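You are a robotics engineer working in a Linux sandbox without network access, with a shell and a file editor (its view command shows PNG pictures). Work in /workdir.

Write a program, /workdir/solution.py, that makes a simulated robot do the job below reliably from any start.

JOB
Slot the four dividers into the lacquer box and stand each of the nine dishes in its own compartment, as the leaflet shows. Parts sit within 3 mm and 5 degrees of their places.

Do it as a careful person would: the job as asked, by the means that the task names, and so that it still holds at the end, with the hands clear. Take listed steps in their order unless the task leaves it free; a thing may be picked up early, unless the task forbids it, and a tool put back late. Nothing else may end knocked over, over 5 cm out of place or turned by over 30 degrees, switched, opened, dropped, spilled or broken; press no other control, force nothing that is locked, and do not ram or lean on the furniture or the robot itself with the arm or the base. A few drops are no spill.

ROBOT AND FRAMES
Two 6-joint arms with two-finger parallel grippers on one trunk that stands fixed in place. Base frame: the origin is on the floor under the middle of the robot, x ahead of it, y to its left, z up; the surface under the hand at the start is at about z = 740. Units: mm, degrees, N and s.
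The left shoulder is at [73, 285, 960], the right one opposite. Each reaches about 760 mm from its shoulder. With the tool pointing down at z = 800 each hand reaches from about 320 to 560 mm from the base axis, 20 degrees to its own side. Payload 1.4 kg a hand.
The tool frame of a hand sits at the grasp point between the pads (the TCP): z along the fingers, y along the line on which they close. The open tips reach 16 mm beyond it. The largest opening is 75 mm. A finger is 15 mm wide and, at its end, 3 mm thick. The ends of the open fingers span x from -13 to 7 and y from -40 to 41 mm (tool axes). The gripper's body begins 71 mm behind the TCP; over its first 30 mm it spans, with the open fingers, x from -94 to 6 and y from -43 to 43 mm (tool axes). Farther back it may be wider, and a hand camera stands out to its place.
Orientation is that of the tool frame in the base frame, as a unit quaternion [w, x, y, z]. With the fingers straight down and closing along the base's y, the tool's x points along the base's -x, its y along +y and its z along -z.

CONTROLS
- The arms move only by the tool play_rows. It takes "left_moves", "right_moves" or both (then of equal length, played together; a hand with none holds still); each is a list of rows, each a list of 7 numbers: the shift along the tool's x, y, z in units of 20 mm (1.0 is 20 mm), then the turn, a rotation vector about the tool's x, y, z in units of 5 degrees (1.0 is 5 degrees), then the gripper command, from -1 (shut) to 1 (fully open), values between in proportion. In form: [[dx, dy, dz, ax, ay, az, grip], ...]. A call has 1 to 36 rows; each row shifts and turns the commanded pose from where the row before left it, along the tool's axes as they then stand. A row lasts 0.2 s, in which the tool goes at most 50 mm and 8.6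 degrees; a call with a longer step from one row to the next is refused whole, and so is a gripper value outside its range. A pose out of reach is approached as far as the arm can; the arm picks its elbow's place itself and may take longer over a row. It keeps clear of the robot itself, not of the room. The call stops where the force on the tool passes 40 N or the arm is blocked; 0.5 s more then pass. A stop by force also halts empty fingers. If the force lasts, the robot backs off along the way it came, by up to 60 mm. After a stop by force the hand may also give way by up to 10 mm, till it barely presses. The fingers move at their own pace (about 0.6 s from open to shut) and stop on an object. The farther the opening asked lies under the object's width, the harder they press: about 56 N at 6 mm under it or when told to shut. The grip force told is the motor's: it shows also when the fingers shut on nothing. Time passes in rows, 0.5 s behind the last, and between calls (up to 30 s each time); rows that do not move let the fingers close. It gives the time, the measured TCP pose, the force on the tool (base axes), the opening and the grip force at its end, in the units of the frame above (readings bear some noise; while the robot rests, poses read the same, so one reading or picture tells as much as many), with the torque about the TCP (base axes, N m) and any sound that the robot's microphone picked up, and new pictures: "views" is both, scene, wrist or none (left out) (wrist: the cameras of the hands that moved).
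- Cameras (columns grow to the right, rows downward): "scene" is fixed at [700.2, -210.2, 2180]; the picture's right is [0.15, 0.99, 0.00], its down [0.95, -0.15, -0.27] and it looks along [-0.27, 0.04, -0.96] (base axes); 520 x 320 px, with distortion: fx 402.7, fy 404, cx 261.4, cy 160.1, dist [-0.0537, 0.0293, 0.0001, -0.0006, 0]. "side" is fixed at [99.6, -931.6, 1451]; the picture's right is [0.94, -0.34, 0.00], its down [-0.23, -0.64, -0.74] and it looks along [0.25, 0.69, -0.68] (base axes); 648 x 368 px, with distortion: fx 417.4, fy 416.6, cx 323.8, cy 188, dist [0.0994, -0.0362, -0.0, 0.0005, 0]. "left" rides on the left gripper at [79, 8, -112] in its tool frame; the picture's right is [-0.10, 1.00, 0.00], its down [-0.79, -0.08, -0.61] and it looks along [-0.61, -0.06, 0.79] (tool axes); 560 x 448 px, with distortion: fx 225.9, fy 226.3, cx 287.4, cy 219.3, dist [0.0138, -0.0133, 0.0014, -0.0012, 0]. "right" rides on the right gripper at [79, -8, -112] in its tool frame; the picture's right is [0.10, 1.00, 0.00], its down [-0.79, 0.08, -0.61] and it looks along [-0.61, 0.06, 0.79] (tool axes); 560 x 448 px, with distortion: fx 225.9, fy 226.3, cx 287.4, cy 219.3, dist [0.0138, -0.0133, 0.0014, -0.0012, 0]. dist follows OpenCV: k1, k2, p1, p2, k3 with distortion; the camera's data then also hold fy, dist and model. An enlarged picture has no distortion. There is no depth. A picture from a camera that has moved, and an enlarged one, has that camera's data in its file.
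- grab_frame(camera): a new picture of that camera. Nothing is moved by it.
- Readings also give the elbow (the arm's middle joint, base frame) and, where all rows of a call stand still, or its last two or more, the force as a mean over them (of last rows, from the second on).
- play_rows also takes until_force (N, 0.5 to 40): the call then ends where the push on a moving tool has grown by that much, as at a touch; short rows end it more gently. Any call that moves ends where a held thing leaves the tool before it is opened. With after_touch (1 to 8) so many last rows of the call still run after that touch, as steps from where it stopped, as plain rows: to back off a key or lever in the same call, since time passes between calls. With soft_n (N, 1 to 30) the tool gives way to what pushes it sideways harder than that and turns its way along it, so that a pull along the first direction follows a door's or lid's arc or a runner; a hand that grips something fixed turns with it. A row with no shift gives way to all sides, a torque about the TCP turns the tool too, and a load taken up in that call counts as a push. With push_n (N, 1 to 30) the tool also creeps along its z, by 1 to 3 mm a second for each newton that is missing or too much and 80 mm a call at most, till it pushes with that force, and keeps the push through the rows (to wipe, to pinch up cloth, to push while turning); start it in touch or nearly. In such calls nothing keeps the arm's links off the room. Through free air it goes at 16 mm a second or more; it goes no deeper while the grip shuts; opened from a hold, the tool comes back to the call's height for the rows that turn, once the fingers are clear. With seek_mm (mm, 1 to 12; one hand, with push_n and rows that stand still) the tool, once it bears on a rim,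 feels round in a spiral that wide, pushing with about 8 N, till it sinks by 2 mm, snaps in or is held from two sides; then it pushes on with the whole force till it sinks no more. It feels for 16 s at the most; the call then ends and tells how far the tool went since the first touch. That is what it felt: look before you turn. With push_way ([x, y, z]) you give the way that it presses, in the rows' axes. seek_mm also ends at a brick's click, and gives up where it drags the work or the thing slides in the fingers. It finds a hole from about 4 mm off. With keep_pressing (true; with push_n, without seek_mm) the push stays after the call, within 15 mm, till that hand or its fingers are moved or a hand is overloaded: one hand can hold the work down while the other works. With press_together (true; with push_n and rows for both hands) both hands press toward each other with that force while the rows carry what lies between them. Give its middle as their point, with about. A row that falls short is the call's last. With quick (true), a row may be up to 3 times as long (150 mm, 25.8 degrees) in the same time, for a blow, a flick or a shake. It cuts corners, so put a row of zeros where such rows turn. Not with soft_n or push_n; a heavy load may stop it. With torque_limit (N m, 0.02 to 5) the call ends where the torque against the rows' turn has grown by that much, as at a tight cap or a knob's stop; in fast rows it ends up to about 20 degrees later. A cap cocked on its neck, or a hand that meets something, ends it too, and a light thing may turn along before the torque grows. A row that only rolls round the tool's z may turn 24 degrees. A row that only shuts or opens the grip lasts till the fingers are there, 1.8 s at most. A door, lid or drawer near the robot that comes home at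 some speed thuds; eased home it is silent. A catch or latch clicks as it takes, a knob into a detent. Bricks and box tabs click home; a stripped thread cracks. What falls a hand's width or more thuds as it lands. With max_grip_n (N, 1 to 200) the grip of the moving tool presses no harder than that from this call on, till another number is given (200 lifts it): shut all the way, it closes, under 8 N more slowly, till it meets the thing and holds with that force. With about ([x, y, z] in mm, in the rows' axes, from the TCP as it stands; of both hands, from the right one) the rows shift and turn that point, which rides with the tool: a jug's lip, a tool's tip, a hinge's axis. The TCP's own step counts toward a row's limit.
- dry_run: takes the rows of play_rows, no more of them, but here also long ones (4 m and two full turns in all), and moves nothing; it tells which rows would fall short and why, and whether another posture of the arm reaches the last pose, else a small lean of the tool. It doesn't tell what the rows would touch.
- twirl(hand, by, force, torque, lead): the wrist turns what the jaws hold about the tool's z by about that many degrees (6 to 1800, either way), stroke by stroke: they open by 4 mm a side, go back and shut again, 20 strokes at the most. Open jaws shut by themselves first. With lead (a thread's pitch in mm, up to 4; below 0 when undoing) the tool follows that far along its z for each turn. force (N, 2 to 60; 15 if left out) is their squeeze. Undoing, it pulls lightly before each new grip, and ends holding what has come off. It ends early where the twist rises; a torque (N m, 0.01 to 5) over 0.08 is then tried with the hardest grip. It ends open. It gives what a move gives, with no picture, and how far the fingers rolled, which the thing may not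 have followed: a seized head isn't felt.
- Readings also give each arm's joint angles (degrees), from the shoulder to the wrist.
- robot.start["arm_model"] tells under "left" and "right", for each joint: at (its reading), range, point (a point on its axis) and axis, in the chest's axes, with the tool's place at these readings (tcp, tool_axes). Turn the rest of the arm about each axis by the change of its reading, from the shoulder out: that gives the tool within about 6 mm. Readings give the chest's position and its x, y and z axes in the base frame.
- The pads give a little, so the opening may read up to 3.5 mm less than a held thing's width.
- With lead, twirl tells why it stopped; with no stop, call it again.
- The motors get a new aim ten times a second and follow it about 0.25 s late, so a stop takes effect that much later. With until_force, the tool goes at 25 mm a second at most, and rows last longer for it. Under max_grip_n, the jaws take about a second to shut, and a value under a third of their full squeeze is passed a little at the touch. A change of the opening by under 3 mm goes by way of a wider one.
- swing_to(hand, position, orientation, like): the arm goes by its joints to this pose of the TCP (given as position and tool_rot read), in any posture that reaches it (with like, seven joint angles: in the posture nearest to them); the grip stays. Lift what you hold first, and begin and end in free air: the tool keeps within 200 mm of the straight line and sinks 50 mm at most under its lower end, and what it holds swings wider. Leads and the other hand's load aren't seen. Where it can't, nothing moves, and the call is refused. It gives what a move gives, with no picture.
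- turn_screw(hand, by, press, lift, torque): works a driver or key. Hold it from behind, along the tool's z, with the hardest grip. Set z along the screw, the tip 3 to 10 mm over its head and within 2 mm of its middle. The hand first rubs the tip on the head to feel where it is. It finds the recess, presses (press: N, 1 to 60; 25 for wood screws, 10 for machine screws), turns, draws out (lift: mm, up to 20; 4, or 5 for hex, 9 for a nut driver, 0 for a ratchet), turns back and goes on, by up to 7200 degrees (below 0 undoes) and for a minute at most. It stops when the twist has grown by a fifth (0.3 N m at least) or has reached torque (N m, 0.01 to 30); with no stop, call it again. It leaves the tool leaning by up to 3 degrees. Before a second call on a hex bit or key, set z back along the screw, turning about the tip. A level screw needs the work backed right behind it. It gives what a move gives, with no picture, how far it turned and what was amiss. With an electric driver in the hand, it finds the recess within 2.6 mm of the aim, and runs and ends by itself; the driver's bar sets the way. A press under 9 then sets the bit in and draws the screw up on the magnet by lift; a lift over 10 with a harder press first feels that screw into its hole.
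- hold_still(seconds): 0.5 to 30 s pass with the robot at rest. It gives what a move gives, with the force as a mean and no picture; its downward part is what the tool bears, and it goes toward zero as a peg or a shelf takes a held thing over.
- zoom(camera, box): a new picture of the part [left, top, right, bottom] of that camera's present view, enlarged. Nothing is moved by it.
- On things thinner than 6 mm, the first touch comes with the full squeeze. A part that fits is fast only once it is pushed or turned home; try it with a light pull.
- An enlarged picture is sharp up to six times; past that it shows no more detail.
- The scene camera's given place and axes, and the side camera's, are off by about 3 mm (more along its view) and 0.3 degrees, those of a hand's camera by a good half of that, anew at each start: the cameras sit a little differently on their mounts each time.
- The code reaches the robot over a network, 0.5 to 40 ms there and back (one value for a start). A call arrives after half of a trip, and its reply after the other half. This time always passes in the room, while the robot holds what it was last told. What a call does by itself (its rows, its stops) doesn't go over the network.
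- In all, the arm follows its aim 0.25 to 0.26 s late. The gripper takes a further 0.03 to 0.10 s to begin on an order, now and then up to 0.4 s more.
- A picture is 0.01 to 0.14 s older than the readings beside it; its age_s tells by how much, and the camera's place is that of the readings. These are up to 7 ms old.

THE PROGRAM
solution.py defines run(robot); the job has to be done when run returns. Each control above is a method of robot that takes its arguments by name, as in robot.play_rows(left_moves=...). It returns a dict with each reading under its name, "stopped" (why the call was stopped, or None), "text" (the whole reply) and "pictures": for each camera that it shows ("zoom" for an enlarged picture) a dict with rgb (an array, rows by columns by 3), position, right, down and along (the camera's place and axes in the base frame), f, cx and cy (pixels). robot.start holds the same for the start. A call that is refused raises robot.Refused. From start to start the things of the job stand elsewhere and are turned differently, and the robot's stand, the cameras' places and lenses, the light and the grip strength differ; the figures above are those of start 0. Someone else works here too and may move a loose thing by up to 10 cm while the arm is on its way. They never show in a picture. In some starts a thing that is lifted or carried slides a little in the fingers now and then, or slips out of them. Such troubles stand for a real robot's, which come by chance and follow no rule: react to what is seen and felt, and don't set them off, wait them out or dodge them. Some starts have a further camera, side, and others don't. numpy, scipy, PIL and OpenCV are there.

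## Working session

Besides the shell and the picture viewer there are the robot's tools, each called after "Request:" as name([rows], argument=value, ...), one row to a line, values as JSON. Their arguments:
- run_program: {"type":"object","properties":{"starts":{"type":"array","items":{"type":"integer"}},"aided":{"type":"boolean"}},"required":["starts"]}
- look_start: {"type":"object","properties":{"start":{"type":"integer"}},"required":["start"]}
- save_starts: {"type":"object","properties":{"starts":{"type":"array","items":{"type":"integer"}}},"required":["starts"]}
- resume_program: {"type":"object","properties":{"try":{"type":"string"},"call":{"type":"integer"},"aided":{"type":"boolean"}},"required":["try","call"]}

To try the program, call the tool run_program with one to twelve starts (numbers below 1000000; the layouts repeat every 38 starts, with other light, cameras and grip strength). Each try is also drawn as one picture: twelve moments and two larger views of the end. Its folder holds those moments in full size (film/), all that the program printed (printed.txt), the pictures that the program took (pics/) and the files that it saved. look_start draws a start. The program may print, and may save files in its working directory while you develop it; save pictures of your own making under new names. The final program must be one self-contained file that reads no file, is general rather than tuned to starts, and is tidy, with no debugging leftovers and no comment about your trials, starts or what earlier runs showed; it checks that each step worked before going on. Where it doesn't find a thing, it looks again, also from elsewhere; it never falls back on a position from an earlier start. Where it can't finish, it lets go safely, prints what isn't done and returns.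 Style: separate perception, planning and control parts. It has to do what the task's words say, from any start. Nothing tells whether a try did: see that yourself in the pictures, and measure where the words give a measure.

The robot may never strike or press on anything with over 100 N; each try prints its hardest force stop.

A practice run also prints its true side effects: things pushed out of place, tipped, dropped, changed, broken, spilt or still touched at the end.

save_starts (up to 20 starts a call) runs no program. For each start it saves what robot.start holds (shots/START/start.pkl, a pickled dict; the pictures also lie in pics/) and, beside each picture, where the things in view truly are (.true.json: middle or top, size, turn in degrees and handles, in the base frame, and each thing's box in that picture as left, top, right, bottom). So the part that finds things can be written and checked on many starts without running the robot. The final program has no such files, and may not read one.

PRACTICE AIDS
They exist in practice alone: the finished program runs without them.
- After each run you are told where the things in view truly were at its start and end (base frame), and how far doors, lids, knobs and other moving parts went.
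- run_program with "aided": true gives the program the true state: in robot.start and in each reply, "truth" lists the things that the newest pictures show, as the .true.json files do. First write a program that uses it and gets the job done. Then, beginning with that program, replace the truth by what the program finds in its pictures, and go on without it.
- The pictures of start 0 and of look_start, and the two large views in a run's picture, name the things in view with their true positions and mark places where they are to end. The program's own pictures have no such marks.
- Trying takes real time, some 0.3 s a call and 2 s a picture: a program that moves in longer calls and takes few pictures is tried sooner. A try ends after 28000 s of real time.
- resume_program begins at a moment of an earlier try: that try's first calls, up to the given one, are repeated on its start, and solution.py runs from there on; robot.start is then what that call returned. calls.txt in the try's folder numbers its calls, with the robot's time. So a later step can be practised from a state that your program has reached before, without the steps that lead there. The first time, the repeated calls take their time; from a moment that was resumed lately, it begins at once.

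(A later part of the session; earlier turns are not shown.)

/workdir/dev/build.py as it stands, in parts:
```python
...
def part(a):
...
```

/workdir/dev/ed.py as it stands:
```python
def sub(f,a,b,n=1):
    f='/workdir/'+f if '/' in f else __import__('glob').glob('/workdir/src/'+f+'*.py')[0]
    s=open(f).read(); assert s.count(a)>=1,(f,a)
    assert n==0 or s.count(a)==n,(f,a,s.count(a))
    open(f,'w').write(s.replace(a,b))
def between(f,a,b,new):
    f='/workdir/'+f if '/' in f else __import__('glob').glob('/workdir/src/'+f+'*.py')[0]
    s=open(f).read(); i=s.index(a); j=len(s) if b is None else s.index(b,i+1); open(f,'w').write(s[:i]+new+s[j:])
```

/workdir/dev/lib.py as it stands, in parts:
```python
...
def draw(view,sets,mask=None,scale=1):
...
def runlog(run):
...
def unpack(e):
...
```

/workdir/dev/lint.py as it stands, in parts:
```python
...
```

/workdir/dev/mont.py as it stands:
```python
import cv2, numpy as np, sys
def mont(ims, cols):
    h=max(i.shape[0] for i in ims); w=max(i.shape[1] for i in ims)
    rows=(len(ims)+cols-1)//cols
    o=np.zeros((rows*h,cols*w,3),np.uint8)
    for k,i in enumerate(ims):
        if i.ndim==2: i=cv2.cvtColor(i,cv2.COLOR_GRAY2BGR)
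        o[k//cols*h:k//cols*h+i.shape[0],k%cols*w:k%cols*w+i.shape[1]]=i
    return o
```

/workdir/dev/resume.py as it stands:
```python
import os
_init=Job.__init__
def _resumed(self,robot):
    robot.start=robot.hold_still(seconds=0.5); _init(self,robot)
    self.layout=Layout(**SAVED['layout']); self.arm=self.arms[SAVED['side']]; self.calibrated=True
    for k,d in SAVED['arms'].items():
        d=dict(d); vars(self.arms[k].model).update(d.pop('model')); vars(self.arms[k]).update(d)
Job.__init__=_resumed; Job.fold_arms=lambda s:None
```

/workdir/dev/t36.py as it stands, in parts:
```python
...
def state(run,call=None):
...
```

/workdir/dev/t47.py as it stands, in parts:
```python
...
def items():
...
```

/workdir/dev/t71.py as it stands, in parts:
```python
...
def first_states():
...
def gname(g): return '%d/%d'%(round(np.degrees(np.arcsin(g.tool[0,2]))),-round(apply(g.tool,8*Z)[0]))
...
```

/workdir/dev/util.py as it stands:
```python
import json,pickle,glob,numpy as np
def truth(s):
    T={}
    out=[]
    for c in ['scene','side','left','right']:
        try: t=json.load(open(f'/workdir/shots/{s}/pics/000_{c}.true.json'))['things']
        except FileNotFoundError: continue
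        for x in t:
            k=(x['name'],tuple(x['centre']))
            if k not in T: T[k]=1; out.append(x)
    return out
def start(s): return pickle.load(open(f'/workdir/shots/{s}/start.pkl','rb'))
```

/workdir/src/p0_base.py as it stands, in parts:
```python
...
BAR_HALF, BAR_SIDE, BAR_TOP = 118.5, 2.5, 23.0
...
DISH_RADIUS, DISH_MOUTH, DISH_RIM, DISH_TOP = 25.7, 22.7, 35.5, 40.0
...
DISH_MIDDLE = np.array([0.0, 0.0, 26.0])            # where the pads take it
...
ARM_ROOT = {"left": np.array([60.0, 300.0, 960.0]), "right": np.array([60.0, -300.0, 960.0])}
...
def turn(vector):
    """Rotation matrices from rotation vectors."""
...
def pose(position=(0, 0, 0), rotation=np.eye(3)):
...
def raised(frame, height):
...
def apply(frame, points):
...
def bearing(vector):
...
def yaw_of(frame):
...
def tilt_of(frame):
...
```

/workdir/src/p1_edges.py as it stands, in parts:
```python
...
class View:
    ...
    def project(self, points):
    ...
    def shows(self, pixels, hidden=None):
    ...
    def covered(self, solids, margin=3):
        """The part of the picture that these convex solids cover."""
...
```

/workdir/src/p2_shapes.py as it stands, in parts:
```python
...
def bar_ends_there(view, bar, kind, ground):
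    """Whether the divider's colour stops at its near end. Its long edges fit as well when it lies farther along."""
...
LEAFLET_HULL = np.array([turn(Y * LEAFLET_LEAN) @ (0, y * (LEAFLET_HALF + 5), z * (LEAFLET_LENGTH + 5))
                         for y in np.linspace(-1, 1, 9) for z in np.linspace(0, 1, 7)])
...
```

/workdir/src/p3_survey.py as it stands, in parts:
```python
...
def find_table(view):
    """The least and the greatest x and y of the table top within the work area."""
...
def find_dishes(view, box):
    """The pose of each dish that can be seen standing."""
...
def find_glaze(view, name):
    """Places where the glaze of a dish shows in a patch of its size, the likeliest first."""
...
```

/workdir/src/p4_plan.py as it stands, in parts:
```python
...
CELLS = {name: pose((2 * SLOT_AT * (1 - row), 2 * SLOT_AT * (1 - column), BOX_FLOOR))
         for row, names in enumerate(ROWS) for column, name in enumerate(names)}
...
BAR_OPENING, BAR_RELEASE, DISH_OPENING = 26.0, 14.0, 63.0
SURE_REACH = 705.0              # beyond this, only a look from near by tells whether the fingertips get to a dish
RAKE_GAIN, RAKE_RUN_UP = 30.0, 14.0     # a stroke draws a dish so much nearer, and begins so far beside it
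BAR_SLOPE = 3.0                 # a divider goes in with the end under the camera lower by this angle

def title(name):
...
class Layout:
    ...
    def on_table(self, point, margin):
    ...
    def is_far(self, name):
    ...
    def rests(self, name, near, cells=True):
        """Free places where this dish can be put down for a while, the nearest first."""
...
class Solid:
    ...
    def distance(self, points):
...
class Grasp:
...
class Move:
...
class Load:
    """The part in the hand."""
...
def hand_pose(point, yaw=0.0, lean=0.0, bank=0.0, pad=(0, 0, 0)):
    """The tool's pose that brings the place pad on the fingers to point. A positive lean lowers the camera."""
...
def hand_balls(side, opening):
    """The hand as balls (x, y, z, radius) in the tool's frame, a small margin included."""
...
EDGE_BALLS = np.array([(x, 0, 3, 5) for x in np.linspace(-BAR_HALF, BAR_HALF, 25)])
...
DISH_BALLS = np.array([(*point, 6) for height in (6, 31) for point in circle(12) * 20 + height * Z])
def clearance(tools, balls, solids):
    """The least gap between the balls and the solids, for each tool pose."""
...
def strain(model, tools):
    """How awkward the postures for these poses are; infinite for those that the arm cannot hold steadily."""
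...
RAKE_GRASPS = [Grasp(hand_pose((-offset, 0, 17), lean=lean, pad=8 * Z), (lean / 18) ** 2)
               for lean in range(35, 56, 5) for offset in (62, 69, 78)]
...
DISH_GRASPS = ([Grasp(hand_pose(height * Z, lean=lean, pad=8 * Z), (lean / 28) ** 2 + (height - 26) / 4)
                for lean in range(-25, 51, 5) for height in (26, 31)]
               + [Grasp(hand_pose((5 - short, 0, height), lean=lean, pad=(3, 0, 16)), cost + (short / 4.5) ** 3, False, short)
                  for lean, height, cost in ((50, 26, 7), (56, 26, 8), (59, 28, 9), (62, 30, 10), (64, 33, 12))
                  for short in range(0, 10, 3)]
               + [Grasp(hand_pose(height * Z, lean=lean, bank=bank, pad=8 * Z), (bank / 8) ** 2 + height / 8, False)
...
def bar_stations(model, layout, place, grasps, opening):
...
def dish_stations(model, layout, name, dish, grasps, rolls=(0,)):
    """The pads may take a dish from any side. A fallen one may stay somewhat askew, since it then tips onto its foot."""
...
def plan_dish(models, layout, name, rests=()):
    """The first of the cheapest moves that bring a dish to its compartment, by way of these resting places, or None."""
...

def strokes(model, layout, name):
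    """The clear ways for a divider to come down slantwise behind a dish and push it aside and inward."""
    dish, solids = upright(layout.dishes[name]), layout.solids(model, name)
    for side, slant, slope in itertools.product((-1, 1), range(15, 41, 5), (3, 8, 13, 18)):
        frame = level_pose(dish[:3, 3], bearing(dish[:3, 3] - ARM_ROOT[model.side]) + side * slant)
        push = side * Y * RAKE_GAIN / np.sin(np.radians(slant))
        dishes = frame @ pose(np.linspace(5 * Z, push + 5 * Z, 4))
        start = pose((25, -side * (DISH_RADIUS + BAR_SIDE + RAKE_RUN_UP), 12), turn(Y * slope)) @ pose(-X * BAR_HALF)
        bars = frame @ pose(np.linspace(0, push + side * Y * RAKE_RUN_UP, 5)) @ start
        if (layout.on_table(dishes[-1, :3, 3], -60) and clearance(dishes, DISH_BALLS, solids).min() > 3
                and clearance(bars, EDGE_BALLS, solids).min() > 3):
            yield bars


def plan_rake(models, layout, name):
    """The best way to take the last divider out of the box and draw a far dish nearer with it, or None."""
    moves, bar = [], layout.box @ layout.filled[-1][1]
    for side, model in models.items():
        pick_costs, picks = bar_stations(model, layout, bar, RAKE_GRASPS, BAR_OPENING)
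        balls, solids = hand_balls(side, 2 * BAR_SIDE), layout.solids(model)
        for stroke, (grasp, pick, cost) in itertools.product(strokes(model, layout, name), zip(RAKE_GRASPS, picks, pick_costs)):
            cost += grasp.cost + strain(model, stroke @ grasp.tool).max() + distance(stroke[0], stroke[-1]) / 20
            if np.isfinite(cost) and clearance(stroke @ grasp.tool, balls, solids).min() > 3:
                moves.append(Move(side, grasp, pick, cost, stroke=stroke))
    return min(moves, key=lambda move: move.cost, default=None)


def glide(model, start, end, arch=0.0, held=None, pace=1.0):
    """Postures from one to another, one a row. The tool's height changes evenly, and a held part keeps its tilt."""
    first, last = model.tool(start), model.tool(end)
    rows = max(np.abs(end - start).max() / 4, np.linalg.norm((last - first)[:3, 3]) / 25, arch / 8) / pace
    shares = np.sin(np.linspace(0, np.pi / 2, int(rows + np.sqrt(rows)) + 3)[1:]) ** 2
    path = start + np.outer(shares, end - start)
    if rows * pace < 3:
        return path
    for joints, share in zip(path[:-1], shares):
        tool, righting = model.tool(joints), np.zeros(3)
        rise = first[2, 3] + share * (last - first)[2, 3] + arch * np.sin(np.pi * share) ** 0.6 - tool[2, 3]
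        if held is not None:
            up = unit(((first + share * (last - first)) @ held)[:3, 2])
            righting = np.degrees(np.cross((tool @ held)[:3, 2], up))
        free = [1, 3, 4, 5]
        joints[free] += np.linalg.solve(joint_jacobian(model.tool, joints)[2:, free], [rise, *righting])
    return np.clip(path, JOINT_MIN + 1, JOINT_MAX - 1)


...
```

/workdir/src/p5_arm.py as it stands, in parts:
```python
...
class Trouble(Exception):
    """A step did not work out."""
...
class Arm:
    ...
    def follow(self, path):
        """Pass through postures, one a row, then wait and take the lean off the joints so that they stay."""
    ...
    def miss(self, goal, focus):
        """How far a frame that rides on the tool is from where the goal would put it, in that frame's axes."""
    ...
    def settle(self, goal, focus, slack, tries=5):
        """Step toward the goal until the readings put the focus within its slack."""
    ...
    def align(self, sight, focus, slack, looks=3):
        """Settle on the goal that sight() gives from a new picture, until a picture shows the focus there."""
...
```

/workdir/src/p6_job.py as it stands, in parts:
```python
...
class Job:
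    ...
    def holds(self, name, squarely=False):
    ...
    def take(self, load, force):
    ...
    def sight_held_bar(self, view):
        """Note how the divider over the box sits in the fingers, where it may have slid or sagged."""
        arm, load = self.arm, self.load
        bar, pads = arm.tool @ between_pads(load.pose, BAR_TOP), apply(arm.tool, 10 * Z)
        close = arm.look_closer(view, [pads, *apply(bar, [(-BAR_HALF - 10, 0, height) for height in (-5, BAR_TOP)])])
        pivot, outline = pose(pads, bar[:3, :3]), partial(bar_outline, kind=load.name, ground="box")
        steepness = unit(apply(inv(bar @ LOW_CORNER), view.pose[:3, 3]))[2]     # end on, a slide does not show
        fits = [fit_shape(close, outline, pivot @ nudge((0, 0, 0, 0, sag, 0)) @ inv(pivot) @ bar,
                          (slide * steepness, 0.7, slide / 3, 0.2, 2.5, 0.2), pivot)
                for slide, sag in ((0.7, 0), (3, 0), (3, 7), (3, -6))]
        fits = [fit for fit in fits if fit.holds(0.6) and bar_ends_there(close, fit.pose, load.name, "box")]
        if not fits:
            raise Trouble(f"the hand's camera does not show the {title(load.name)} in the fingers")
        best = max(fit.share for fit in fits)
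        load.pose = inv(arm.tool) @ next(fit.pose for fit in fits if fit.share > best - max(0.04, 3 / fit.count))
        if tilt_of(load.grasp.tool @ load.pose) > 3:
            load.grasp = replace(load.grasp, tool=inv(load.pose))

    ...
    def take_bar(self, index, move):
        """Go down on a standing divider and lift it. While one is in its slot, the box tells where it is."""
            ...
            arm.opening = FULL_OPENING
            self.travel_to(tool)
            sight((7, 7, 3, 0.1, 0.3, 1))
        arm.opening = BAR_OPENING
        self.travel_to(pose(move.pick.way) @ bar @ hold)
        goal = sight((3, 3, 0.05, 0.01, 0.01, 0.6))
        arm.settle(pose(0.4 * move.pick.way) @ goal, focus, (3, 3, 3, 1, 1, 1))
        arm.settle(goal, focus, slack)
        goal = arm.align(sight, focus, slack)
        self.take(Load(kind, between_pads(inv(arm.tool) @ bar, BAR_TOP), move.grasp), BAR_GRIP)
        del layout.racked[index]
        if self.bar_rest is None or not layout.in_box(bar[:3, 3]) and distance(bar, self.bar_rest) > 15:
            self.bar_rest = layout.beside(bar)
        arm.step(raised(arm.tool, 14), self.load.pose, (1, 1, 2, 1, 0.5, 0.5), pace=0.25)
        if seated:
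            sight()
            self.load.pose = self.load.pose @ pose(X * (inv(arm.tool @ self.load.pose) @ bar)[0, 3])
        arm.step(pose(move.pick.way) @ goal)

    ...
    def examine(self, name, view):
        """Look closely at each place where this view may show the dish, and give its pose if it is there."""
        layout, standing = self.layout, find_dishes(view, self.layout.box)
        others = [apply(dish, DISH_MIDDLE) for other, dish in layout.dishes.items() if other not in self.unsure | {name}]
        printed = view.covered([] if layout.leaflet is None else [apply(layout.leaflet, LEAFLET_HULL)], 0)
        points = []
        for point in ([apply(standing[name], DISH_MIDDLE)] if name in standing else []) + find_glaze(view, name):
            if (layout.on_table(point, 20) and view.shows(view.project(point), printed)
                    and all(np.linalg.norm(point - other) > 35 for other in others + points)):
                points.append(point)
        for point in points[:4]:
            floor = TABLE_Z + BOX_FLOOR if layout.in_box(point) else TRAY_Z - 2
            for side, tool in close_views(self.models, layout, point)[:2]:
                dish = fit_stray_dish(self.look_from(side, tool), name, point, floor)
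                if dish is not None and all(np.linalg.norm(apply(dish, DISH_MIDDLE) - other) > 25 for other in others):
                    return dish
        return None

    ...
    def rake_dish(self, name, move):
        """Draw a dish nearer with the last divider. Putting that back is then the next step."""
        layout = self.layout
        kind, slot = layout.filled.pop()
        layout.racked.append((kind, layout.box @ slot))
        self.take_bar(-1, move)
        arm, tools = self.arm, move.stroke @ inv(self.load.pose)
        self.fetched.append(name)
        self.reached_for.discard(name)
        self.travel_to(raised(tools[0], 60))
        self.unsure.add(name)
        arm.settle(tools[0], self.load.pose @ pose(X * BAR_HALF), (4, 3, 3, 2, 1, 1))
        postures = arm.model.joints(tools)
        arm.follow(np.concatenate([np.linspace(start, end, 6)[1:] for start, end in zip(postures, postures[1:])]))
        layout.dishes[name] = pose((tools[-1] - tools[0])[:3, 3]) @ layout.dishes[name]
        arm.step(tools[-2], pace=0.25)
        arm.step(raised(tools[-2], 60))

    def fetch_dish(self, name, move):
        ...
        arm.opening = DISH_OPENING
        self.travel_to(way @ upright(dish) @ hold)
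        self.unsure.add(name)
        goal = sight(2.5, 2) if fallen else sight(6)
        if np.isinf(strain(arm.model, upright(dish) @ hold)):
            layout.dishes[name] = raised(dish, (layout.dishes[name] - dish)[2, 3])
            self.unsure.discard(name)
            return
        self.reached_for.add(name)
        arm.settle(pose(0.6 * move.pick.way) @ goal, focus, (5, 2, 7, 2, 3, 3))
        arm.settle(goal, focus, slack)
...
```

View /workdir/dev/a.png

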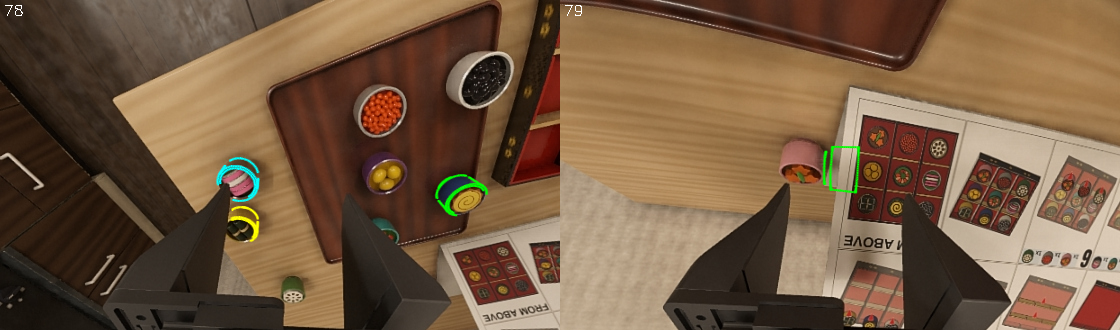

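```bash
cd /workdir; sed -n '/^def find_leaflet/,$p' src/p3_survey.py; grep -n "LEAFLET_HULL" src/p2_shapes.py
```

```text
def find_leaflet(view):
    """The pose of the middle of the leaflet's lower edge, or None."""
    chart = Chart(view, TABLE_Z, 4.0, low=(330, -550), high=(1000, 600))
    paper = ((chart.blue > 0.74 * chart.red) & (chart.blue < 1.1 * chart.red) & (chart.blue > 115)).astype(np.uint8)
    patches, _ = cv2.findContours(paper, cv2.RETR_EXTERNAL, cv2.CHAIN_APPROX_SIMPLE)
    if not patches:
        return None
    sheet = cv2.fillConvexPoly(0 * paper, cv2.convexHull(max(patches, key=cv2.contourArea)), 1)
    guesses = []
    for yaw in range(-20, 21, 5):
        back, along = chart.offsets(LEAFLET_HALF + 50, yaw)
        inside = (back > 0) & (back < 25) & (np.abs(along) < LEAFLET_HALF)
        around = (np.abs(back) < 25) & (np.abs(along) < LEAFLET_HALF + 35) & ~inside
        score = chart.mean_under(sheet, inside) - chart.mean_under(sheet, around)
        guesses += [level_pose(chart.places[cell], yaw) for cell in chart.peaks(score, 0.4, 40)[:1]]
    fit = best_fit(view, leaflet_outline, guesses, (6, 10, 0.01, 0.01, 0.01, 2))
    return fit.pose if fit.holds(0.4) else None


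def find_racked_bars(view):
    """The dividers that stand on the blue tray, as (kind, pose)."""
    chart = Chart(view, TRAY_Z + BAR_TOP / 2, 2.5)
    tray = ((chart.blue > 1.15 * chart.red) & (chart.blue > 62)).astype(np.uint8)
    gaps = cv2.morphologyEx(tray, cv2.MORPH_BLACKHAT, np.ones((13, 13), np.uint8))
    score, yaw = chart.rectangles(gaps, (BAR_HALF, 6), 12, range(-40, 41, 2))
    bars = []
    for cell in chart.peaks(score, 0.15, 25)[:8]:
        guess = level_pose(chart.places[cell] - Z * BAR_TOP / 2, yaw[cell])
        fits = {kind: fit_shape(view, partial(bar_outline, kind=kind, ground="tray"), guess, (4, 3, 0.01, 0.01, 0.01, 1))
                for kind in ("plain", "black")}
        kind = "plain" if looks_plain(view, fits["plain"].pose) else "black"
        if fits[kind].holds(0.55) and all(distance(fits[kind].pose, other) > 20 for _, other in bars):
            bars.append((kind, fits[kind].pose))
    return bars


def looks_plain(view, bar):
    top = apply(bar, np.linspace((-100, 0, BAR_TOP), (100, 0, BAR_TOP), 40))
    red, green, blue = np.median(view.colours(view.project(top)[None])[0], 0)
    return green > 1.1 * blue + 8


def ring_looks(chart):
    """For each cell, the mean colour and its spread in each ring round it."""
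    radius = np.hypot(*chart.offsets(DISH_RINGS[-1]))
    layers = np.dstack([chart.rgb, (chart.rgb ** 2).sum(-1)])
    rings = np.stack([chart.mean_under(layers, (radius >= inner) & (radius < outer))
                      for inner, outer in zip(DISH_RINGS, DISH_RINGS[1:])], 2)
    rings[..., 3] = np.sqrt(np.maximum(rings[..., 3] - (rings[..., :3] ** 2).sum(-1), 0))
    return rings


def dish_likeness(chart):
    """For each dish and cell, how alike the rings round the cell are to that dish, whatever the light."""
    def pattern(rings):
        level = rings[..., :3].mean((-1, -2), keepdims=True) * np.float32([1, 1, 1, 0])
        flat = (rings - level).reshape(rings.shape[:-2] + (-1,))
        return flat / np.hypot(np.linalg.norm(flat, axis=-1, keepdims=True), 20)

    seen, flaw = pattern(ring_looks(chart)), 0.6 * np.maximum(0.55 - roundness(chart), 0)
    return {name: seen @ pattern(np.float32(look)) - flaw for name, look in DISH_LOOKS.items()}


def roundness(chart):
    """For each cell, how well the edges at a lip's distance run round it, from -1 to 1."""
    along_x, along_y = np.gradient(chart.rgb, axis=(0, 1))
    strength = (along_x ** 2 + along_y ** 2).sum(-1) + 20
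    doubled = [(along_x ** 2 - along_y ** 2).sum(-1) / strength, 2 * (along_x * along_y).sum(-1) / strength]
    x, y = chart.offsets(DISH_RADIUS + 2)
    lip, bearing = np.abs(np.hypot(x, y) - (DISH_RADIUS + DISH_MOUTH) / 2) < 2.5, np.arctan2(y, x)
    return sum(cv2.filter2D(part, -1, lip * wave(2 * bearing) / lip.sum()) for part, wave in zip(doubled, (np.cos, np.sin)))


def find_dishes(view, box):
    """The pose of each dish that can be seen standing."""
    chart = Chart(view, TRAY_Z - 2 + DISH_RIM, 1.6)
    sightings = [(score[cell], name, chart.places[cell])
                 for name, score in dish_likeness(chart).items() for cell in chart.peaks(score, 0.8, 20)[:4]]
    dishes = {}
    for _, name, rim in sorted(sightings, key=lambda sighting: -sighting[0]):
        sunk = np.abs(apply(inv(box), rim)[:2]).max() < BOX_OUTER
        if sunk:
            rim = view.on_plane(view.project(rim), TABLE_Z + BOX_FLOOR + DISH_RIM)[0]
        place = rim - Z * DISH_RIM
        if name not in dishes and all(np.linalg.norm(place - other[:3, 3]) > 45 for other in dishes.values()):
            fit = fit_shape(view, partial(dish_outline, sunk=sunk), pose(place), (1.5, 1.5, 0.01, 0.01, 0.01, 0.01))
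            if fit.holds(0.5):
                dishes[name] = fit.pose
    return dishes


def glaze_likeness(rgb, name):
    """How alike these colours are to the glaze of a dish, from 0 to 1."""
    red, green, blue = np.moveaxis(np.log((rgb + 12) / np.add(DISH_GLAZES[name], 12)), -1, 0)
    return np.exp(-8 * (red - green) ** 2 - 5.5 * (green - blue) ** 2 - (red + green + blue) ** 2 / 9)


def find_glaze(view, name):
    """Places where the glaze of a dish shows in a patch of its size, the likeliest first."""
    chart = Chart(view, TABLE_Z + BOX_FLOOR + DISH_RADIUS, 3.0)
    glaze, radius = glaze_likeness(chart.rgb, name), np.hypot(*chart.offsets(45))
    score = chart.mean_under(glaze, radius < DISH_RADIUS) - 1.5 * chart.mean_under(glaze, np.abs(radius - 39) < 6)
    return [chart.places[cell] for cell in chart.peaks(score, 0.12, 30)]


def fit_stray_dish(view, name, point, floor):
    """The pose of a dish near this point, whichever way it lies, or None. Its outline and its glaze both have to fit."""
    glaze, centre = glaze_likeness(view.smooth, name), Z * DISH_TOP / 2

    def overlap(dish):
        solids = [apply(dish, DISH_WALL), apply(dish, DISH_BASE)]
        body, near = (view.covered(solids, margin) > view.hidden for margin in (0, 10))
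        food = (view.covered([apply(dish, DISH_FOOD)], 0) > 0) & (apply(inv(dish), view.pose[:3, 3])[2] > DISH_RIM)
        return glaze[body > food].sum() / ((body > food).sum() + glaze[near > body].sum() + 0.2 * glaze[food].sum() + 1)

    def refit(guess, doubt, freedom=2.0):
        return fit_shape(view, dish_outline, guess, doubt * np.array([1, 1] + [freedom] * 4), pose(apply(guess, centre)))

    def at_rest(fit, tilt, anchor, height, margin):
        """The dish as it would rest on the floor at this tilt, with its anchor at this height, if that fits as well."""
        (resting,) = view.on_plane(view.project(apply(fit.pose, anchor)), floor + height)
        righting = turn(unit(np.cross(Z, fit.pose[:3, 2])) * (tilt - tilt_of(fit.pose)))
        settled = refit(pose(resting, righting @ fit.pose[:3, :3]) @ pose(-anchor), 1.5, 0.1)
        return settled if settled.share >= fit.share - margin else fit

    guesses, chance = [pose(point) @ lie @ pose(-centre) for lie in DISH_LIES], np.random.default_rng(0)
    for doubt, keep in ((6, 12), (3, 6), (1.5, 1)):
        fits = [refit(pose(chance.normal(size=3) * doubt * (0.5, 0.5, 1)) @ guess, doubt) for guess in guesses]
        fits = sorted(fits, key=lambda fit: -fit.share - overlap(fit.pose))[:keep]
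        guesses = [fit.pose for fit in fits] * 2
    (fit,) = fits
    if tilt_of(fit.pose) < 45:
        fit = at_rest(fit, 0, Z * DISH_RIM, DISH_RIM, 0.2 if fit.pose[2, 3] < floor - 3 else 0.0)
    elif abs(tilt_of(fit.pose) - 90) < 12:
        fit = at_rest(fit, 90, centre, DISH_RADIUS, 0.2)
    return fit.pose if fits[0].holds(0.75, 60) and overlap(fit.pose) > 0.2 and apply(fit.pose, centre)[2] > floor + 10 else None


def find_free_spots(view, things):
    """Places among the things where a dish can stand: the wood of the table or of a tray runs on all round them."""
    chart = Chart(view, TRAY_Z - 2, 4.0)
    red, green, blue = np.moveaxis(np.log(cv2.GaussianBlur(chart.rgb, (0, 0), 1) + 10), -1, 0)
    disc = (np.hypot(*chart.offsets(DISH_RADIUS + 22)) < DISH_RADIUS + 20).astype(np.uint8)
    change = sum(cv2.morphologyEx(layer, cv2.MORPH_GRADIENT, disc) for layer in (green / 3, red - green, green - blue))
    among = cv2.convexHull(np.float32([frame[:2, 3] for frame in things]))
    spots = []
    for place in chart.places[(change < 0.42) & (red > blue + 0.2)]:
        if (cv2.pointPolygonTest(among, tuple(place[:2]), False) > 0
                and all(np.linalg.norm(place - other) > 26 for other in spots)):
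            spots.append(place)
    return [pose(place) for place in spots]
128:LEAFLET_HULL = np.array([turn(Y * LEAFLET_LEAN) @ (0, y * (LEAFLET_HALF + 5), z * (LEAFLET_LENGTH + 5))
```

```bash
cd /workdir/dev; python3 - <<'E'
from lib import *
L=runlog('043_start120'); e=L[71]; v=unpack(e)
D=find_dishes(v,e['box']); print({k:d[:3,3].round() for k,d in D.items()})
print(find_glaze(v,'carrot')); print(e['leaflet'][:3,3],yaw_of(e['leaflet']), find_table(v))
m=v.covered([apply(e['leaflet'],LEAFLET_HULL)],0)
im=draw(v,[],m); p=v.project(np.array([752,-272,760.])).astype(int); print(p)
cv2.imwrite('a.png',cv2.resize(im[p[1]-100:p[1]+100,p[0]-150:p[0]+150],None,fx=2,fy=2))
E
```

```text
{'salmon roe': array([ 366., -327.,  742.]), 'chestnut': array([ 448., -329.,  742.]), 'egg roll': array([ 522., -226.,  742.]), 'fish cake': array([ 392., -514.,  742.]), 'lotus root': array([ 662., -527.,  742.]), 'black bean': array([ 370., -224.,  742.]), 'prawn': array([ 562., -344.,  742.]), 'kelp roll': array([ 467., -548.,  742.]), 'carrot': array([ 752., -267.,  742.])}
[array([ 930. , -699. ,  772.7]), array([ 84. , 594. , 772.7]), array([ 81. , 510. , 772.7]), array([279. , -15. , 772.7]), array([282. ,  51. , 772.7]), array([507. , 102. , 772.7])]
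[649.85 -23.36 740.  ] 0.11718259456878728 [[ 264. -612.]
 [ 966.  618.]]
[569 769]
```

View /workdir/dev/a.png

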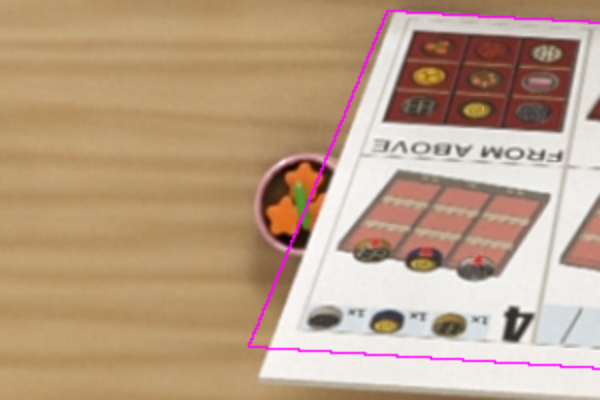

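```bash
cd /workdir/dev; cat t73.py; cat t36.py | head -20; cat > t75.py <<'E'
from t36 import *
for run,call,name in (('043_start72',226,'fish cake'),('043_start120',177,'carrot'),('043_start66',186,'black bean')):
    layout,models=state(run,call)[:2]
    model=models['right']; print(run,model.least_elbow)
    G=[Grasp(hand_pose((-offset, 0, 17), lean=lean, pad=8 * Z),0) for offset in (69,78,90) for lean in (35,40,45,50)]
    bar = layout.box @ layout.filled[-1][1]
    print('pick',bar_stations(model, layout, bar, G, BAR_OPENING)[0].round(1))
    balls, solids = hand_balls('right', 2 * BAR_SIDE), layout.solids(model)
    for s in strokes(model,layout,name):
        end=pose((s[-1]-s[0])[:3,3]*(1-RAKE_RUN_UP/distance(s[0],s[-1]))+5*Z)@layout.dishes[name]
        print(round(yaw_of(s[0])),round(tilt_of(s[0])),round(distance(s[0],s[-1])),'room %.0f'%clearance(end[None],DISH_BALLS,layout.solids(model,name)[1:])[0],np.array([strain(model,s@g.tool).max() if clearance(s@g.tool,balls,solids).min()>3 else -1 for g in G]).round(1))
E
python3 t75.py | tr -s ' ' | grep -v "inf inf inf inf inf inf inf inf inf inf"
```

```text
from t71 import *
for k,(run,c) in first_states().items():
    lay,models=state(run,c); m=models['right']
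    if lay.table is None: lay.table=np.array([(250,-620),(980,620)])
    for name in lay.dishes:
        if not lay.is_far(name): continue
        t=time.time(); r=plan_rake(models,lay,name)
        print(k,name,lay.dishes[name][:2,3],'e %.1f'%m.errors[1:4].sum(),r and (gname(r.grasp),round(r.cost,1),r.stroke[[0,-1],:3,3].ravel(),round(yaw_of(r.stroke[0])),round(tilt_of(r.stroke[0])),m.joints(r.stroke@r.grasp.tool)[[0,-1]].round().ravel()),'%.1fs'%(time.time()-t))
        mv=plan_dish(models,lay,name,lay.rests(name,lay.dishes[name])[:12]); print('    pinch',mv and (gname(mv.grasp),mv.grasp.short))
from lib import *
def state(run,call=None):
    S=pickle.load(open(glob.glob(f'/workdir/runs/{run}')[0]+'/saves.pkl','rb')); s=S[call or max(S)]
    lay=Layout(**s['layout']); models={}
    for k,a in s['arms'].items():
        m=ArmModel(k); vars(m).update(a['model']); m.setbacks=[]; models[k]=m
    return lay,models
if __name__=='__main__':
    lay,models=state('023_start73',377)
    cell=lay.box@CELLS['carrot']; print(cell[:3,3],lay.dishes['carrot'][:3,3],lay.dishes['salmon roe'][:3,3],yaw_of(lay.box))
    for place in (cell,lay.dishes['carrot']):
      for s,m in models.items():
        c,st=dish_stations(m,lay,'carrot',place,DISH_GRASPS)
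        print(s,[(round(np.degrees(np.arcsin(g.tool[0,2]))),g.firm,round(x,1),round(yaw_of(t.spin))) for g,x,t in zip(DISH_GRASPS,c,st) if t])
    for s,m in models.items():
      print(s)
      for lean in range(-25,16,5):
        T=np.array([pose(cell[:3,3])@hand_pose(26*Z,yaw,lean,pad=8*Z) for yaw in range(-120,121,15)])
        print(lean,' '.join('%4.0f/%-4.0f'%(a,min(b,99)) for a,b in zip(clearance(T,hand_balls(s,63),lay.solids(['carrot'])),np.maximum(strain(m,T),strain(m,pose(50*Z)@T)))))
043_start72 37.49624209312888
pick [0.6 0.7 0.8 1. 0.6 0.7 0.9 1.1 0.6 0.8 1.1 1.5]
13 3 74 room 8 [inf inf inf 3.9 inf inf inf 2.9 inf inf 4. 2. ]
043_start120 35.45585068619583
pick [1.1 1.4 1.8 2.2 1.1 1.5 1.9 2.3 1.5 inf inf inf]
14 13 130 room 34 [inf inf 3.4 0.8 inf inf 2. 0.4 inf 4.1 1. 0.2]
14 18 130 room 34 [inf inf inf inf inf inf inf 3.7 inf inf inf 1.9]
19 13 102 room 33 [inf inf inf 2.5 inf inf inf 1.6 inf inf 3. 0.9]
24 13 85 room 35 [inf inf inf inf inf inf inf 5.2 inf inf inf 3.1]
29 3 74 room 38 [inf inf 5.7 2.6 inf inf 4.1 2. inf inf 2.7 1.5]
29 8 74 room 38 [inf inf inf inf inf inf inf 5.1 inf inf inf 3.3]
043_start66 28.207629940310362
pick [1.2 1.6 2.1 inf inf inf inf inf inf inf inf inf]
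-19 13 130 room 50 [-1. -1. 2.9 0.4 -1. inf 1.5 0.2 inf 3.6 0.5 0.2]
-19 18 130 room 50 [-1. -1. inf inf -1. inf inf 3.2 inf inf inf 1.4]
11 13 130 room 50 [inf inf 3. 0.5 inf inf 1.5 0.2 inf 3.8 0.6 0.2]
11 18 130 room 50 [inf inf inf inf inf inf inf 3.3 inf inf inf 1.5]
16 13 102 room 50 [inf inf inf 2.1 inf inf inf 1.2 inf inf 2.5 0.5]
21 13 85 room 50 [inf inf inf inf inf inf inf 5.3 inf inf inf 2.7]
```

```bash
cd /workdir/dev; cat > t76.py <<'E'
from t71 import *
for run,call,name in (('043_start72',226,'fish cake'),('043_start120',177,'carrot'),('043_start66',186,'black bean')):
  layout,models=state(run,call)[:2]
  model=models['right']; print(run,layout.dishes[name][:2,3],layout.leaflet[:2,3])
  import lib
  for gain in (15,22,30):
    lib.RAKE_GAIN=gain
    for s in strokes(model,layout,name):
        if strain(model,s@RAKE_GRASPS[-1].tool).max()>3: continue
        end=pose((s[-1]-s[0])[:3,3]*(1-RAKE_RUN_UP/distance(s[0],s[-1])))@layout.dishes[name]
        c,st=dish_stations(model,layout,name,end,DISH_GRASPS); c+=[g.cost for g in DISH_GRASPS]; i=c.argmin()
        print(gain,round(yaw_of(s[0])),round(tilt_of(s[0])),round(distance(s[0],s[-1])),end[:2,3].round(),c[i].round(1),gname(DISH_GRASPS[i]),st[i] and round(yaw_of(st[i].spin)))
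E
python3 t76.py | tr -s ' '; L=$(grep -n "FETCH_DISH carrot" ../runs/042_start120/printed.txt | head -1 | cut -d: -f1); tail -n +$((L-1)) ../runs/042_start120/printed.txt | tr -s ' ' | cut -c1-150 | head -26
```

```text
043_start72 [ 748.78 -513.18] [699.37 -58.97]
15 -2 3 72 [ 751. -455.] 19.7 64/4 -20
15 -2 8 72 [ 751. -455.] 19.7 64/4 -20
15 -2 13 72 [ 751. -455.] 19.7 64/4 -20
15 -2 18 72 [ 751. -455.] 19.7 64/4 -20
15 3 3 58 [ 747. -469.] 18.5 64/4 -10
15 3 8 58 [ 747. -469.] 18.5 64/4 -10
15 3 13 58 [ 747. -469.] 18.5 64/4 -10
15 8 3 49 [ 744. -478.] 18.1 64/4 -10
15 8 8 49 [ 744. -478.] 18.1 64/4 -10
15 13 3 44 [ 742. -484.] 17.7 64/4 -10
22 3 3 78 [ 746. -449.] 18.4 64/1 -20
22 3 8 78 [ 746. -449.] 18.4 64/1 -20
22 3 13 78 [ 746. -449.] 18.4 64/1 -20
22 8 3 66 [ 742. -462.] 17.5 62/4 -20
22 8 8 66 [ 742. -462.] 17.5 62/4 -20
22 13 3 58 [ 739. -470.] 16.4 62/4 -10
30 13 3 74 [ 735. -455.] 18.2 62/1 -30
043_start120 [ 778.9 -314.79] [649.85 -23.36]
15 14 13 72 [ 765. -259.] inf -25/0 None
15 14 18 72 [ 765. -259.] inf -25/0 None
15 19 8 58 [ 765. -273.] inf -25/0 None
15 19 13 58 [ 765. -273.] inf -25/0 None
15 19 18 58 [ 765. -273.] inf -25/0 None
15 24 3 49 [ 765. -282.] inf -25/0 None
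15 24 8 49 [ 765. -282.] inf -25/0 None
15 24 13 49 [ 765. -282.] inf -25/0 None
15 29 3 44 [ 764. -289.] 18.3 64/4 20
15 29 8 44 [ 764. -289.] 18.3 64/4 20
22 14 13 99 [ 759. -232.] inf -25/0 None
22 14 18 99 [ 759. -232.] inf -25/0 None
22 19 13 78 [ 758. -254.] inf -25/0 None
22 19 18 78 [ 758. -254.] inf -25/0 None
22 24 3 66 [ 758. -267.] inf -25/0 None
22 24 8 66 [ 758. -267.] inf -25/0 None
22 24 13 66 [ 758. -267.] inf -25/0 None
22 29 3 58 [ 758. -276.] 27.1 64/10 30
22 29 8 58 [ 758. -276.] 27.1 64/10 30
30 14 13 130 [ 751. -202.] inf -25/0 None
30 14 18 130 [ 751. -202.] inf -25/0 None
30 19 13 102 [ 751. -232.] inf -25/0 None
30 19 18 102 [ 751. -232.] inf -25/0 None
30 24 13 85 [ 750. -250.] inf -25/0 None
30 29 3 74 [ 750. -262.] inf -25/0 None
30 29 8 74 [ 750. -262.] inf -25/0 None
043_start66 [ 782.57 -353.17] [640.19 -42.23]
15 -19 13 72 [ 763. -408.] 13.3 62/4 -10
15 -19 18 72 [ 763. -408.] 13.3 62/4 -10
15 11 13 72 [ 772. -296.] inf -25/0 None
15 11 18 72 [ 772. -296.] inf -25/0 None
15 16 13 58 [ 771. -311.] 16.2 64/4 10
15 16 18 58 [ 771. -311.] 16.2 64/4 10
15 21 8 49 [ 770. -320.] 13.1 62/4 0
15 21 13 49 [ 770. -320.] 13.1 62/4 0
15 26 3 44 [ 770. -326.] 12.9 62/4 0
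15 26 8 44 [ 770. -326.] 12.9 62/4 0
22 -19 13 99 [ 755. -433.] 12.5 62/4 -10
22 -19 18 99 [ 755. -433.] 12.5 62/4 -10
22 11 13 99 [ 767. -270.] inf -25/0 None
22 11 18 99 [ 767. -270.] inf -25/0 None
22 16 13 78 [ 765. -291.] inf -25/0 None
22 16 18 78 [ 765. -291.] inf -25/0 None
22 21 13 66 [ 764. -305.] 18.9 64/7 20
22 26 3 58 [ 763. -314.] 13.5 62/4 10
22 26 8 58 [ 763. -314.] 13.5 62/4 10
30 -19 13 130 [ 744. -463.] 11.7 62/4 -10
30 -19 18 130 [ 744. -463.] 11.7 62/4 -10
30 11 13 130 [ 761. -239.] inf -25/0 None
30 11 18 130 [ 761. -239.] inf -25/0 None
30 16 13 102 [ 759. -269.] inf -25/0 None
30 16 18 102 [ 759. -269.] inf -25/0 None
30 21 13 85 [ 757. -287.] inf -25/0 None
 PLAN spin 0 right lean 64 cost 35.9 firm 0 yaw 0 at [-3.88 0. 39.2 ] via [ 676. -316. 742.]
FETCH_DISH carrot c235
 #79 c240 dish 0.89/160 [ 5.16 -0.12 -2.76 -0.18 1.43 0. ]
 PLAN None
 PLAN spin 0 right lean 64 cost 38.7 firm 0 yaw 0 at [-6.88 0. 39.2 ] via [ 676. -316. 742.]
FETCH_DISH carrot c240
 #80 c242 dish 0.91/160 [ 0.92 0.03 -2.85 -0.03 0.65 -0. ]
 step [-0.05 2.82 -0.31 -3.22 0.4 -0.01] miss [-1.2 -0.49 -1.89 0.06 -0.14 0.1 ] F [-4. 1. 0.]
 step [-0.05 2.97 -0.42 -2.31 0.39 -0. ] miss [-2.11 0.11 2.88 0.24 0.09 0.41] F [-6. -1. 3.]
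 step [ 0.08 0.14 -0.29 0.19 0.01 0. ] miss [-1.91 1.11 2.82 0.24 0.12 0.49] F [-8. 2. 3.]
 step [-0.08 0.2 -0.5 0.4 -0.19 -0.1 ] miss [-1.73 -0.45 2.82 0.25 0.22 0.2 ] F [-7. -1. 3.]
 step [-0.02 -0.06 0.06 -0.01 0.18 0.1 ] miss [-1.75 -0.23 3.1 0.24 0.21 0.38] F [-2. -0. 2.]
 step [ 0. 0.05 -0.07 0.02 -0.07 -0.01] miss [-1.69 -0.39 2.97 0.22 0.21 0.32] F [-2. 1. 3.]
 #81 c249 dish 0.97/122 [ 1.07 -1.36 -1.37 -0.02 0.45 -0. ]
 step [-0.05 0.09 -0.28 0.13 -0.09 -0.09] miss [-1.35 0.05 4.96 0.25 0.14 0.14] F [2. 0. 1.]
 step [ 0.02 0. 0. -0.79 -0.04 -0.01] miss [ 0.67 0.15 7.75 0.22 -0.64 0.13] F [ 0. -0. 1.]
 step [ 0.01 0.36 -0.55 0.06 0. 0.21] miss [ 1.41 0.14 7.31 0.03 -0.77 0.23] F [-5. 2. 2.]
 step [-0.03 -0.18 -0.08 0.11 0.02 -0. ] miss [ 1.95 -0.19 9.78 0.03 -0.92 0.22] F [5. 0. 1.]
 #82 c254 dish 0.92/122 [ 0.6 -0.39 2.34 0.25 0.11 -0.01]
 step [-0.01 0.21 -0.18 0.22 0.02 -0.01] miss [ 1.3 0.14 5.44 0.06 -0.67 0.22] F [4. 0. 1.]
 step [ 0.04 -0. -0.01 0.1 -0.04 0.01] miss [ 1.11 0.53 5.23 0.04 -0.59 0.23] F [-0. 0. 2.]
 step [ 0. 0.18 -0.31 0.1 -0.09 -0.02] miss [ 1.41 0.3 5.05 0.01 -0.61 0.15] F [0. 0. 0.]
 step [ 0.01 -0.17 0.32 -0.18 -0.08 -0.08] miss [ 1.24 0.23 5.3 0.05 -0.64 0.04] F [2. 0. 1.]
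 #83 c259 dish 0.95/122 [-0.83 0.51 -2.09 0.21 0.02 -0.01]
 step [ 0.03 0.42 -0.89 0.6 0. -0. ] miss [ 1.98 0.06 7.01 0.06 -0.51 0.07] F [2. 0. 0.]
 step [-0.03 0.39 -0.72 0.39 -0. 0. ] miss [ 2.35 -0.28 6.42 0.05 -0.45 0.04] F [-5. 0. 1.]
```

```bash
cd /workdir/dev; sed -n '/^def pose/,/^def forward/p' ../src/p0_base.py | head -60; python3 - <<'E'
from ed import *
between('p4','def strokes(model','def glide(model','''def strokes(model, layout, name):
    """The clear ways for a slanting divider to push a dish along a spiral toward the arm, and where the dish then stands."""
    root, solids = ARM_ROOT[model.side], layout.solids(model, name)
    outward = layout.dishes[name][:3, 3] - root
    reach = np.hypot(*outward[:2])
    for side, slant, gain, slope in itertools.product((-1, 1), range(10, 36, 5), (20, 30, 40), (3, 8, 13)):
        gains = np.linspace(-RAKE_RUN_UP * np.sin(np.radians(slant)), gain, 8)
        bearings = bearing(outward) + side * np.degrees(gains / reach) / np.tan(np.radians(slant))
        dishes = pose(root + Z * outward, turn(np.outer(bearings, Z))) @ pose(np.outer(reach - gains, X), turn(Z * side * slant))
        bars = dishes @ pose((25, -side * (DISH_RADIUS + BAR_SIDE), 12), turn(Y * slope)) @ pose(-X * BAR_HALF)
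        if (layout.on_table(dishes[-1, :3, 3], -60) and clearance(raised(dishes[1:], 5), DISH_BALLS, solids).min() > 3
                and clearance(bars, EDGE_BALLS, solids).min() > 3):
            yield bars, dishes[-1]


def plan_rake(models, layout, name):
    """The best way to take the last divider out of the box and draw a far dish nearer with it, or None."""
    moves, bar = [], layout.box @ layout.filled[-1][1]
    holding = np.array([grasp.cost for grasp in DISH_GRASPS])
    for side, model in models.items():
        pick_costs, picks = bar_stations(model, layout, bar, RAKE_GRASPS, BAR_OPENING)
        balls, solids = hand_balls(side, 2 * BAR_SIDE), layout.solids(model)
        for stroke, place in strokes(model, layout, name):
            costs = pick_costs + [grasp.cost + strain(model, stroke @ grasp.tool).max() for grasp in RAKE_GRASPS]
            clear = [index for index in np.argsort(costs) if np.isfinite(costs[index])
                     and clearance(stroke @ RAKE_GRASPS[index].tool, balls, solids).min() > 3]
            for index in clear[:1]:
                afterwards = (dish_stations(model, layout, name, place, DISH_GRASPS)[0] + holding).min()
                moves.append(Move(side, RAKE_GRASPS[index], picks[index], costs[index] + afterwards, place, stroke))
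    return min((move for move in moves if np.isfinite(move.cost)), key=lambda move: move.cost, default=None)


''')
sub('p4','''RAKE_GAIN, RAKE_RUN_UP = 30.0, 14.0     # a stroke draws a dish so much nearer, and begins so far beside it
''','''RAKE_RUN_UP = 14.0              # a divider that is to draw a dish nearer comes down so far beside it
''')
sub('p6','''        layout.racked.append((kind, layout.box @ slot))
        self.take_bar(-1, move)
''','''        layout.racked.append((kind, layout.box @ slot))
        self.take_bar(-1, move)
''')
sub('p6','''        kind, slot = layout.filled.pop()
        layout.racked.append((kind, layout.box @ slot))
''','''        kind, self.unchecked = layout.filled.pop()
        layout.racked.append((kind, layout.box @ self.unchecked))
''')
sub('p6','''        arm.follow(np.concatenate([np.linspace(start, end, 6)[1:] for start, end in zip(postures, postures[1:])]))
        layout.dishes[name] = pose((tools[-1] - tools[0])[:3, 3]) @ layout.dishes[name]
''','''        arm.follow(np.concatenate([np.linspace(start, end, 6)[1:] for start, end in zip(postures, postures[1:])]))
        layout.dishes[name] = move.stopover
''')
sub('p6','''fit.holds(0.6) and bar_ends_there(close''','''fit.holds(0.6, 12) and bar_ends_there(close''')
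sub('p6','''        self.reached_for.add(name)
        arm.settle(pose(0.6''','''        wary = layout.is_far(name) and name not in self.reached_for
        self.reached_for.add(name)
        arm.settle(pose(0.6''')
sub('p6','''            goal = arm.align(sight, focus, slack)
        self.take(Load(name,''','''            goal = arm.align(sight, focus, slack)
        if wary and np.linalg.norm(arm.miss(goal, focus)[:3]) > 4.5:
            raise Trouble(f"the fingers do not get far enough round the {title(name)}")
        self.take(Load(name,''')
sub('p6','''        points = []
        for point in ([apply(standing[name], DISH_MIDDLE)] if name in standing else []) + find_glaze(view, name):
            if (layout.on_table(point, 20) and view.shows(view.project(point), printed)
                    and all(np.linalg.norm(point - other) > 35 for other in others + points)):
                points.append(point)
''','''        patches = [point for point in find_glaze(view, name) if view.shows(view.project(point), printed)]
        points = []
        for point in [apply(dishes[name], DISH_MIDDLE) for dishes in (standing, layout.dishes) if name in dishes] + patches:
            if layout.on_table(point, 20) and all(np.linalg.norm(point - other) > 35 for other in others + points):
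                points.append(point)
''')
E
cat > t73.py <<'E'
from t71 import *
S=list(first_states().values())+[('043_start72',226),('043_start120',177),('043_start66',186),('043_start50',210),('043_start45',239),('043_start62',207),('042_start120',240)]
for (run,c) in S:
    lay,models=state(run,c); m=models['right']
    if lay.table is None: lay.table=np.array([(250,-620),(980,620)])
    for name in lay.dishes:
        if not lay.is_far(name): continue
        t=time.time(); r=plan_rake(models,lay,name)
        mv=plan_dish(models,lay,name,lay.rests(name,lay.dishes[name])[:12])
        print(int(run.split('start')[1])%38,name,lay.dishes[name][:2,3].round(),'e %.1f'%m.errors[1:4].sum(),r and (gname(r.grasp),round(r.cost,1),r.stopover[:2,3].round(),round(np.hypot(*(r.stopover[:3,3]-ARM_ROOT['right'])[:2])),round(yaw_of(r.stroke[0])),round(tilt_of(r.stroke[0]))),'%.1fs'%(time.time()-t),'pinch',mv and (gname(mv.grasp),mv.grasp.short))
E
python3 t73.py
```

```text
def pose(position=(0, 0, 0), rotation=np.eye(3)):
    position = np.asarray(position, float)
    result = np.zeros(np.broadcast_shapes(position.shape[:-1], rotation.shape[:-2]) + (4, 4))
    result[..., :3, :3], result[..., :3, 3], result[..., 3, 3] = rotation, position, 1.0
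    return result


def level_pose(position, yaw):
    return pose(position, turn(Z * yaw))


def nudge(step):
    """The pose for a small shift and turn, given as six numbers."""
    return pose(step[:3], turn(step[3:6]))


def raised(frame, height):
    return pose(Z * height) @ frame


def apply(frame, points):
    return np.asarray(points, float) @ frame[:3, :3].T + frame[:3, 3]


def bearing(vector):
    return np.degrees(np.arctan2(vector[1], vector[0]))


def yaw_of(frame):
    return bearing(frame[:3, 0])


def tilt_of(frame):
    return np.degrees(np.arccos(np.clip(frame[2, 2], -1, 1)))


def distance(first, second):
    return np.linalg.norm((first - second)[:3, 3])


def upright(dish):
    """The pose of a dish if it were set upright about its middle."""
    return pose(apply(dish, DISH_MIDDLE) - DISH_MIDDLE)


def unit(vectors):
    return vectors / (np.linalg.norm(vectors, axis=-1, keepdims=True) + 1e-12)


def circle(count):
    angles = np.arange(count) * 2 * np.pi / count
    return np.stack([np.cos(angles), np.sin(angles), 0 * angles], -1)


def forward(side, joints):
6 carrot [ 779. -315.] e -3.4 ('45/78', np.float64(20.5), array([ 726., -475.]), 689, -10, 13) 3.1s pinch ('64/4', 3)
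7 egg roll [ 799. -358.] e 4.4 ('40/78', np.float64(15.0), array([ 743., -457.]), 701, -23, 8) 3.8s pinch ('62/4', 3)
12 fish cake [ 795. -268.] e 2.4 ('35/78', np.float64(15.3), array([ 731., -482.]), 695, -6, 3) 3.2s pinch ('64/4', 3)
24 lotus root [ 723. -544.] e 4.3 ('40/78', np.float64(11.1), array([ 724., -431.]), 676, -6, 13) 3.7s pinch ('56/3', 3)
28 black bean [ 800. -362.] e -0.9 ('45/69', np.float64(19.3), array([ 710., -567.]), 703, -14, 13) 1.5s pinch ('64/7', 6)
34 fish cake [ 749. -513.] e -4.2 ('40/78', np.float64(25.5), array([ 744., -456.]), 701, 2, 3) 2.4s pinch None
34 fish cake [ 749. -513.] e -4.2 ('40/78', np.float64(24.8), array([ 744., -456.]), 701, 2, 3) 2.1s pinch None
6 carrot [ 779. -315.] e -3.5 ('45/78', np.float64(20.4), array([ 726., -475.]), 689, -10, 13) 1.8s pinch ('64/4', 3)
28 black bean [ 783. -353.] e -1.1 ('45/69', np.float64(18.8), array([ 694., -558.]), 685, -13, 13) 1.4s pinch ('64/4', 3)
12 fish cake [ 803. -265.] e 2.3 ('35/78', np.float64(15.6), array([ 761., -371.]), 704, -16, 3) 2.8s pinch ('64/4', 3)
7 egg roll [ 780. -361.] e 4.3 None 1.3s pinch ('62/4', 3)
24 egg roll [ 767. -361.] e 4.1 None 2.5s pinch ('59/3', 3)
24 lotus root [ 729. -540.] e 4.1 ('40/78', np.float64(11.0), array([ 729., -427.]), 681, -6, 13) 4.2s pinch ('56/3', 3)
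6 carrot [ 783. -315.] e -3.0 ('45/78', np.float64(20.1), array([ 731., -475.]), 694, -10, 13) 1.8s pinch ('64/7', 6)
```

```bash
cd /workdir/dev; cat > raketest.py <<'E'
_init=Job.__init__
def _i(self,*a):
    _init(self,*a); self.reached_for=set(CELLS)
Job.__init__=_i
_next=Job.next_step
def _n(self):
    L=self.layout
    if self.fetched:
        n=self.fetched[0]; L.placed=set(CELLS)-{n}
        if len(L.filled)==4 and not self.unsure and n in L.dishes and np.hypot(*(L.dishes[n][:3,3]-ARM_ROOT['right'])[:2])<660: raise RuntimeError('test over')
    return _next(self)
Job.next_step=_n
E
cd ..; python3 dev/build.py trace raketest; python3 dev/lint.py | tail -2
```

```text
undefined set() unused set()
attrs used once ['__getattr__'] long lines 25
```

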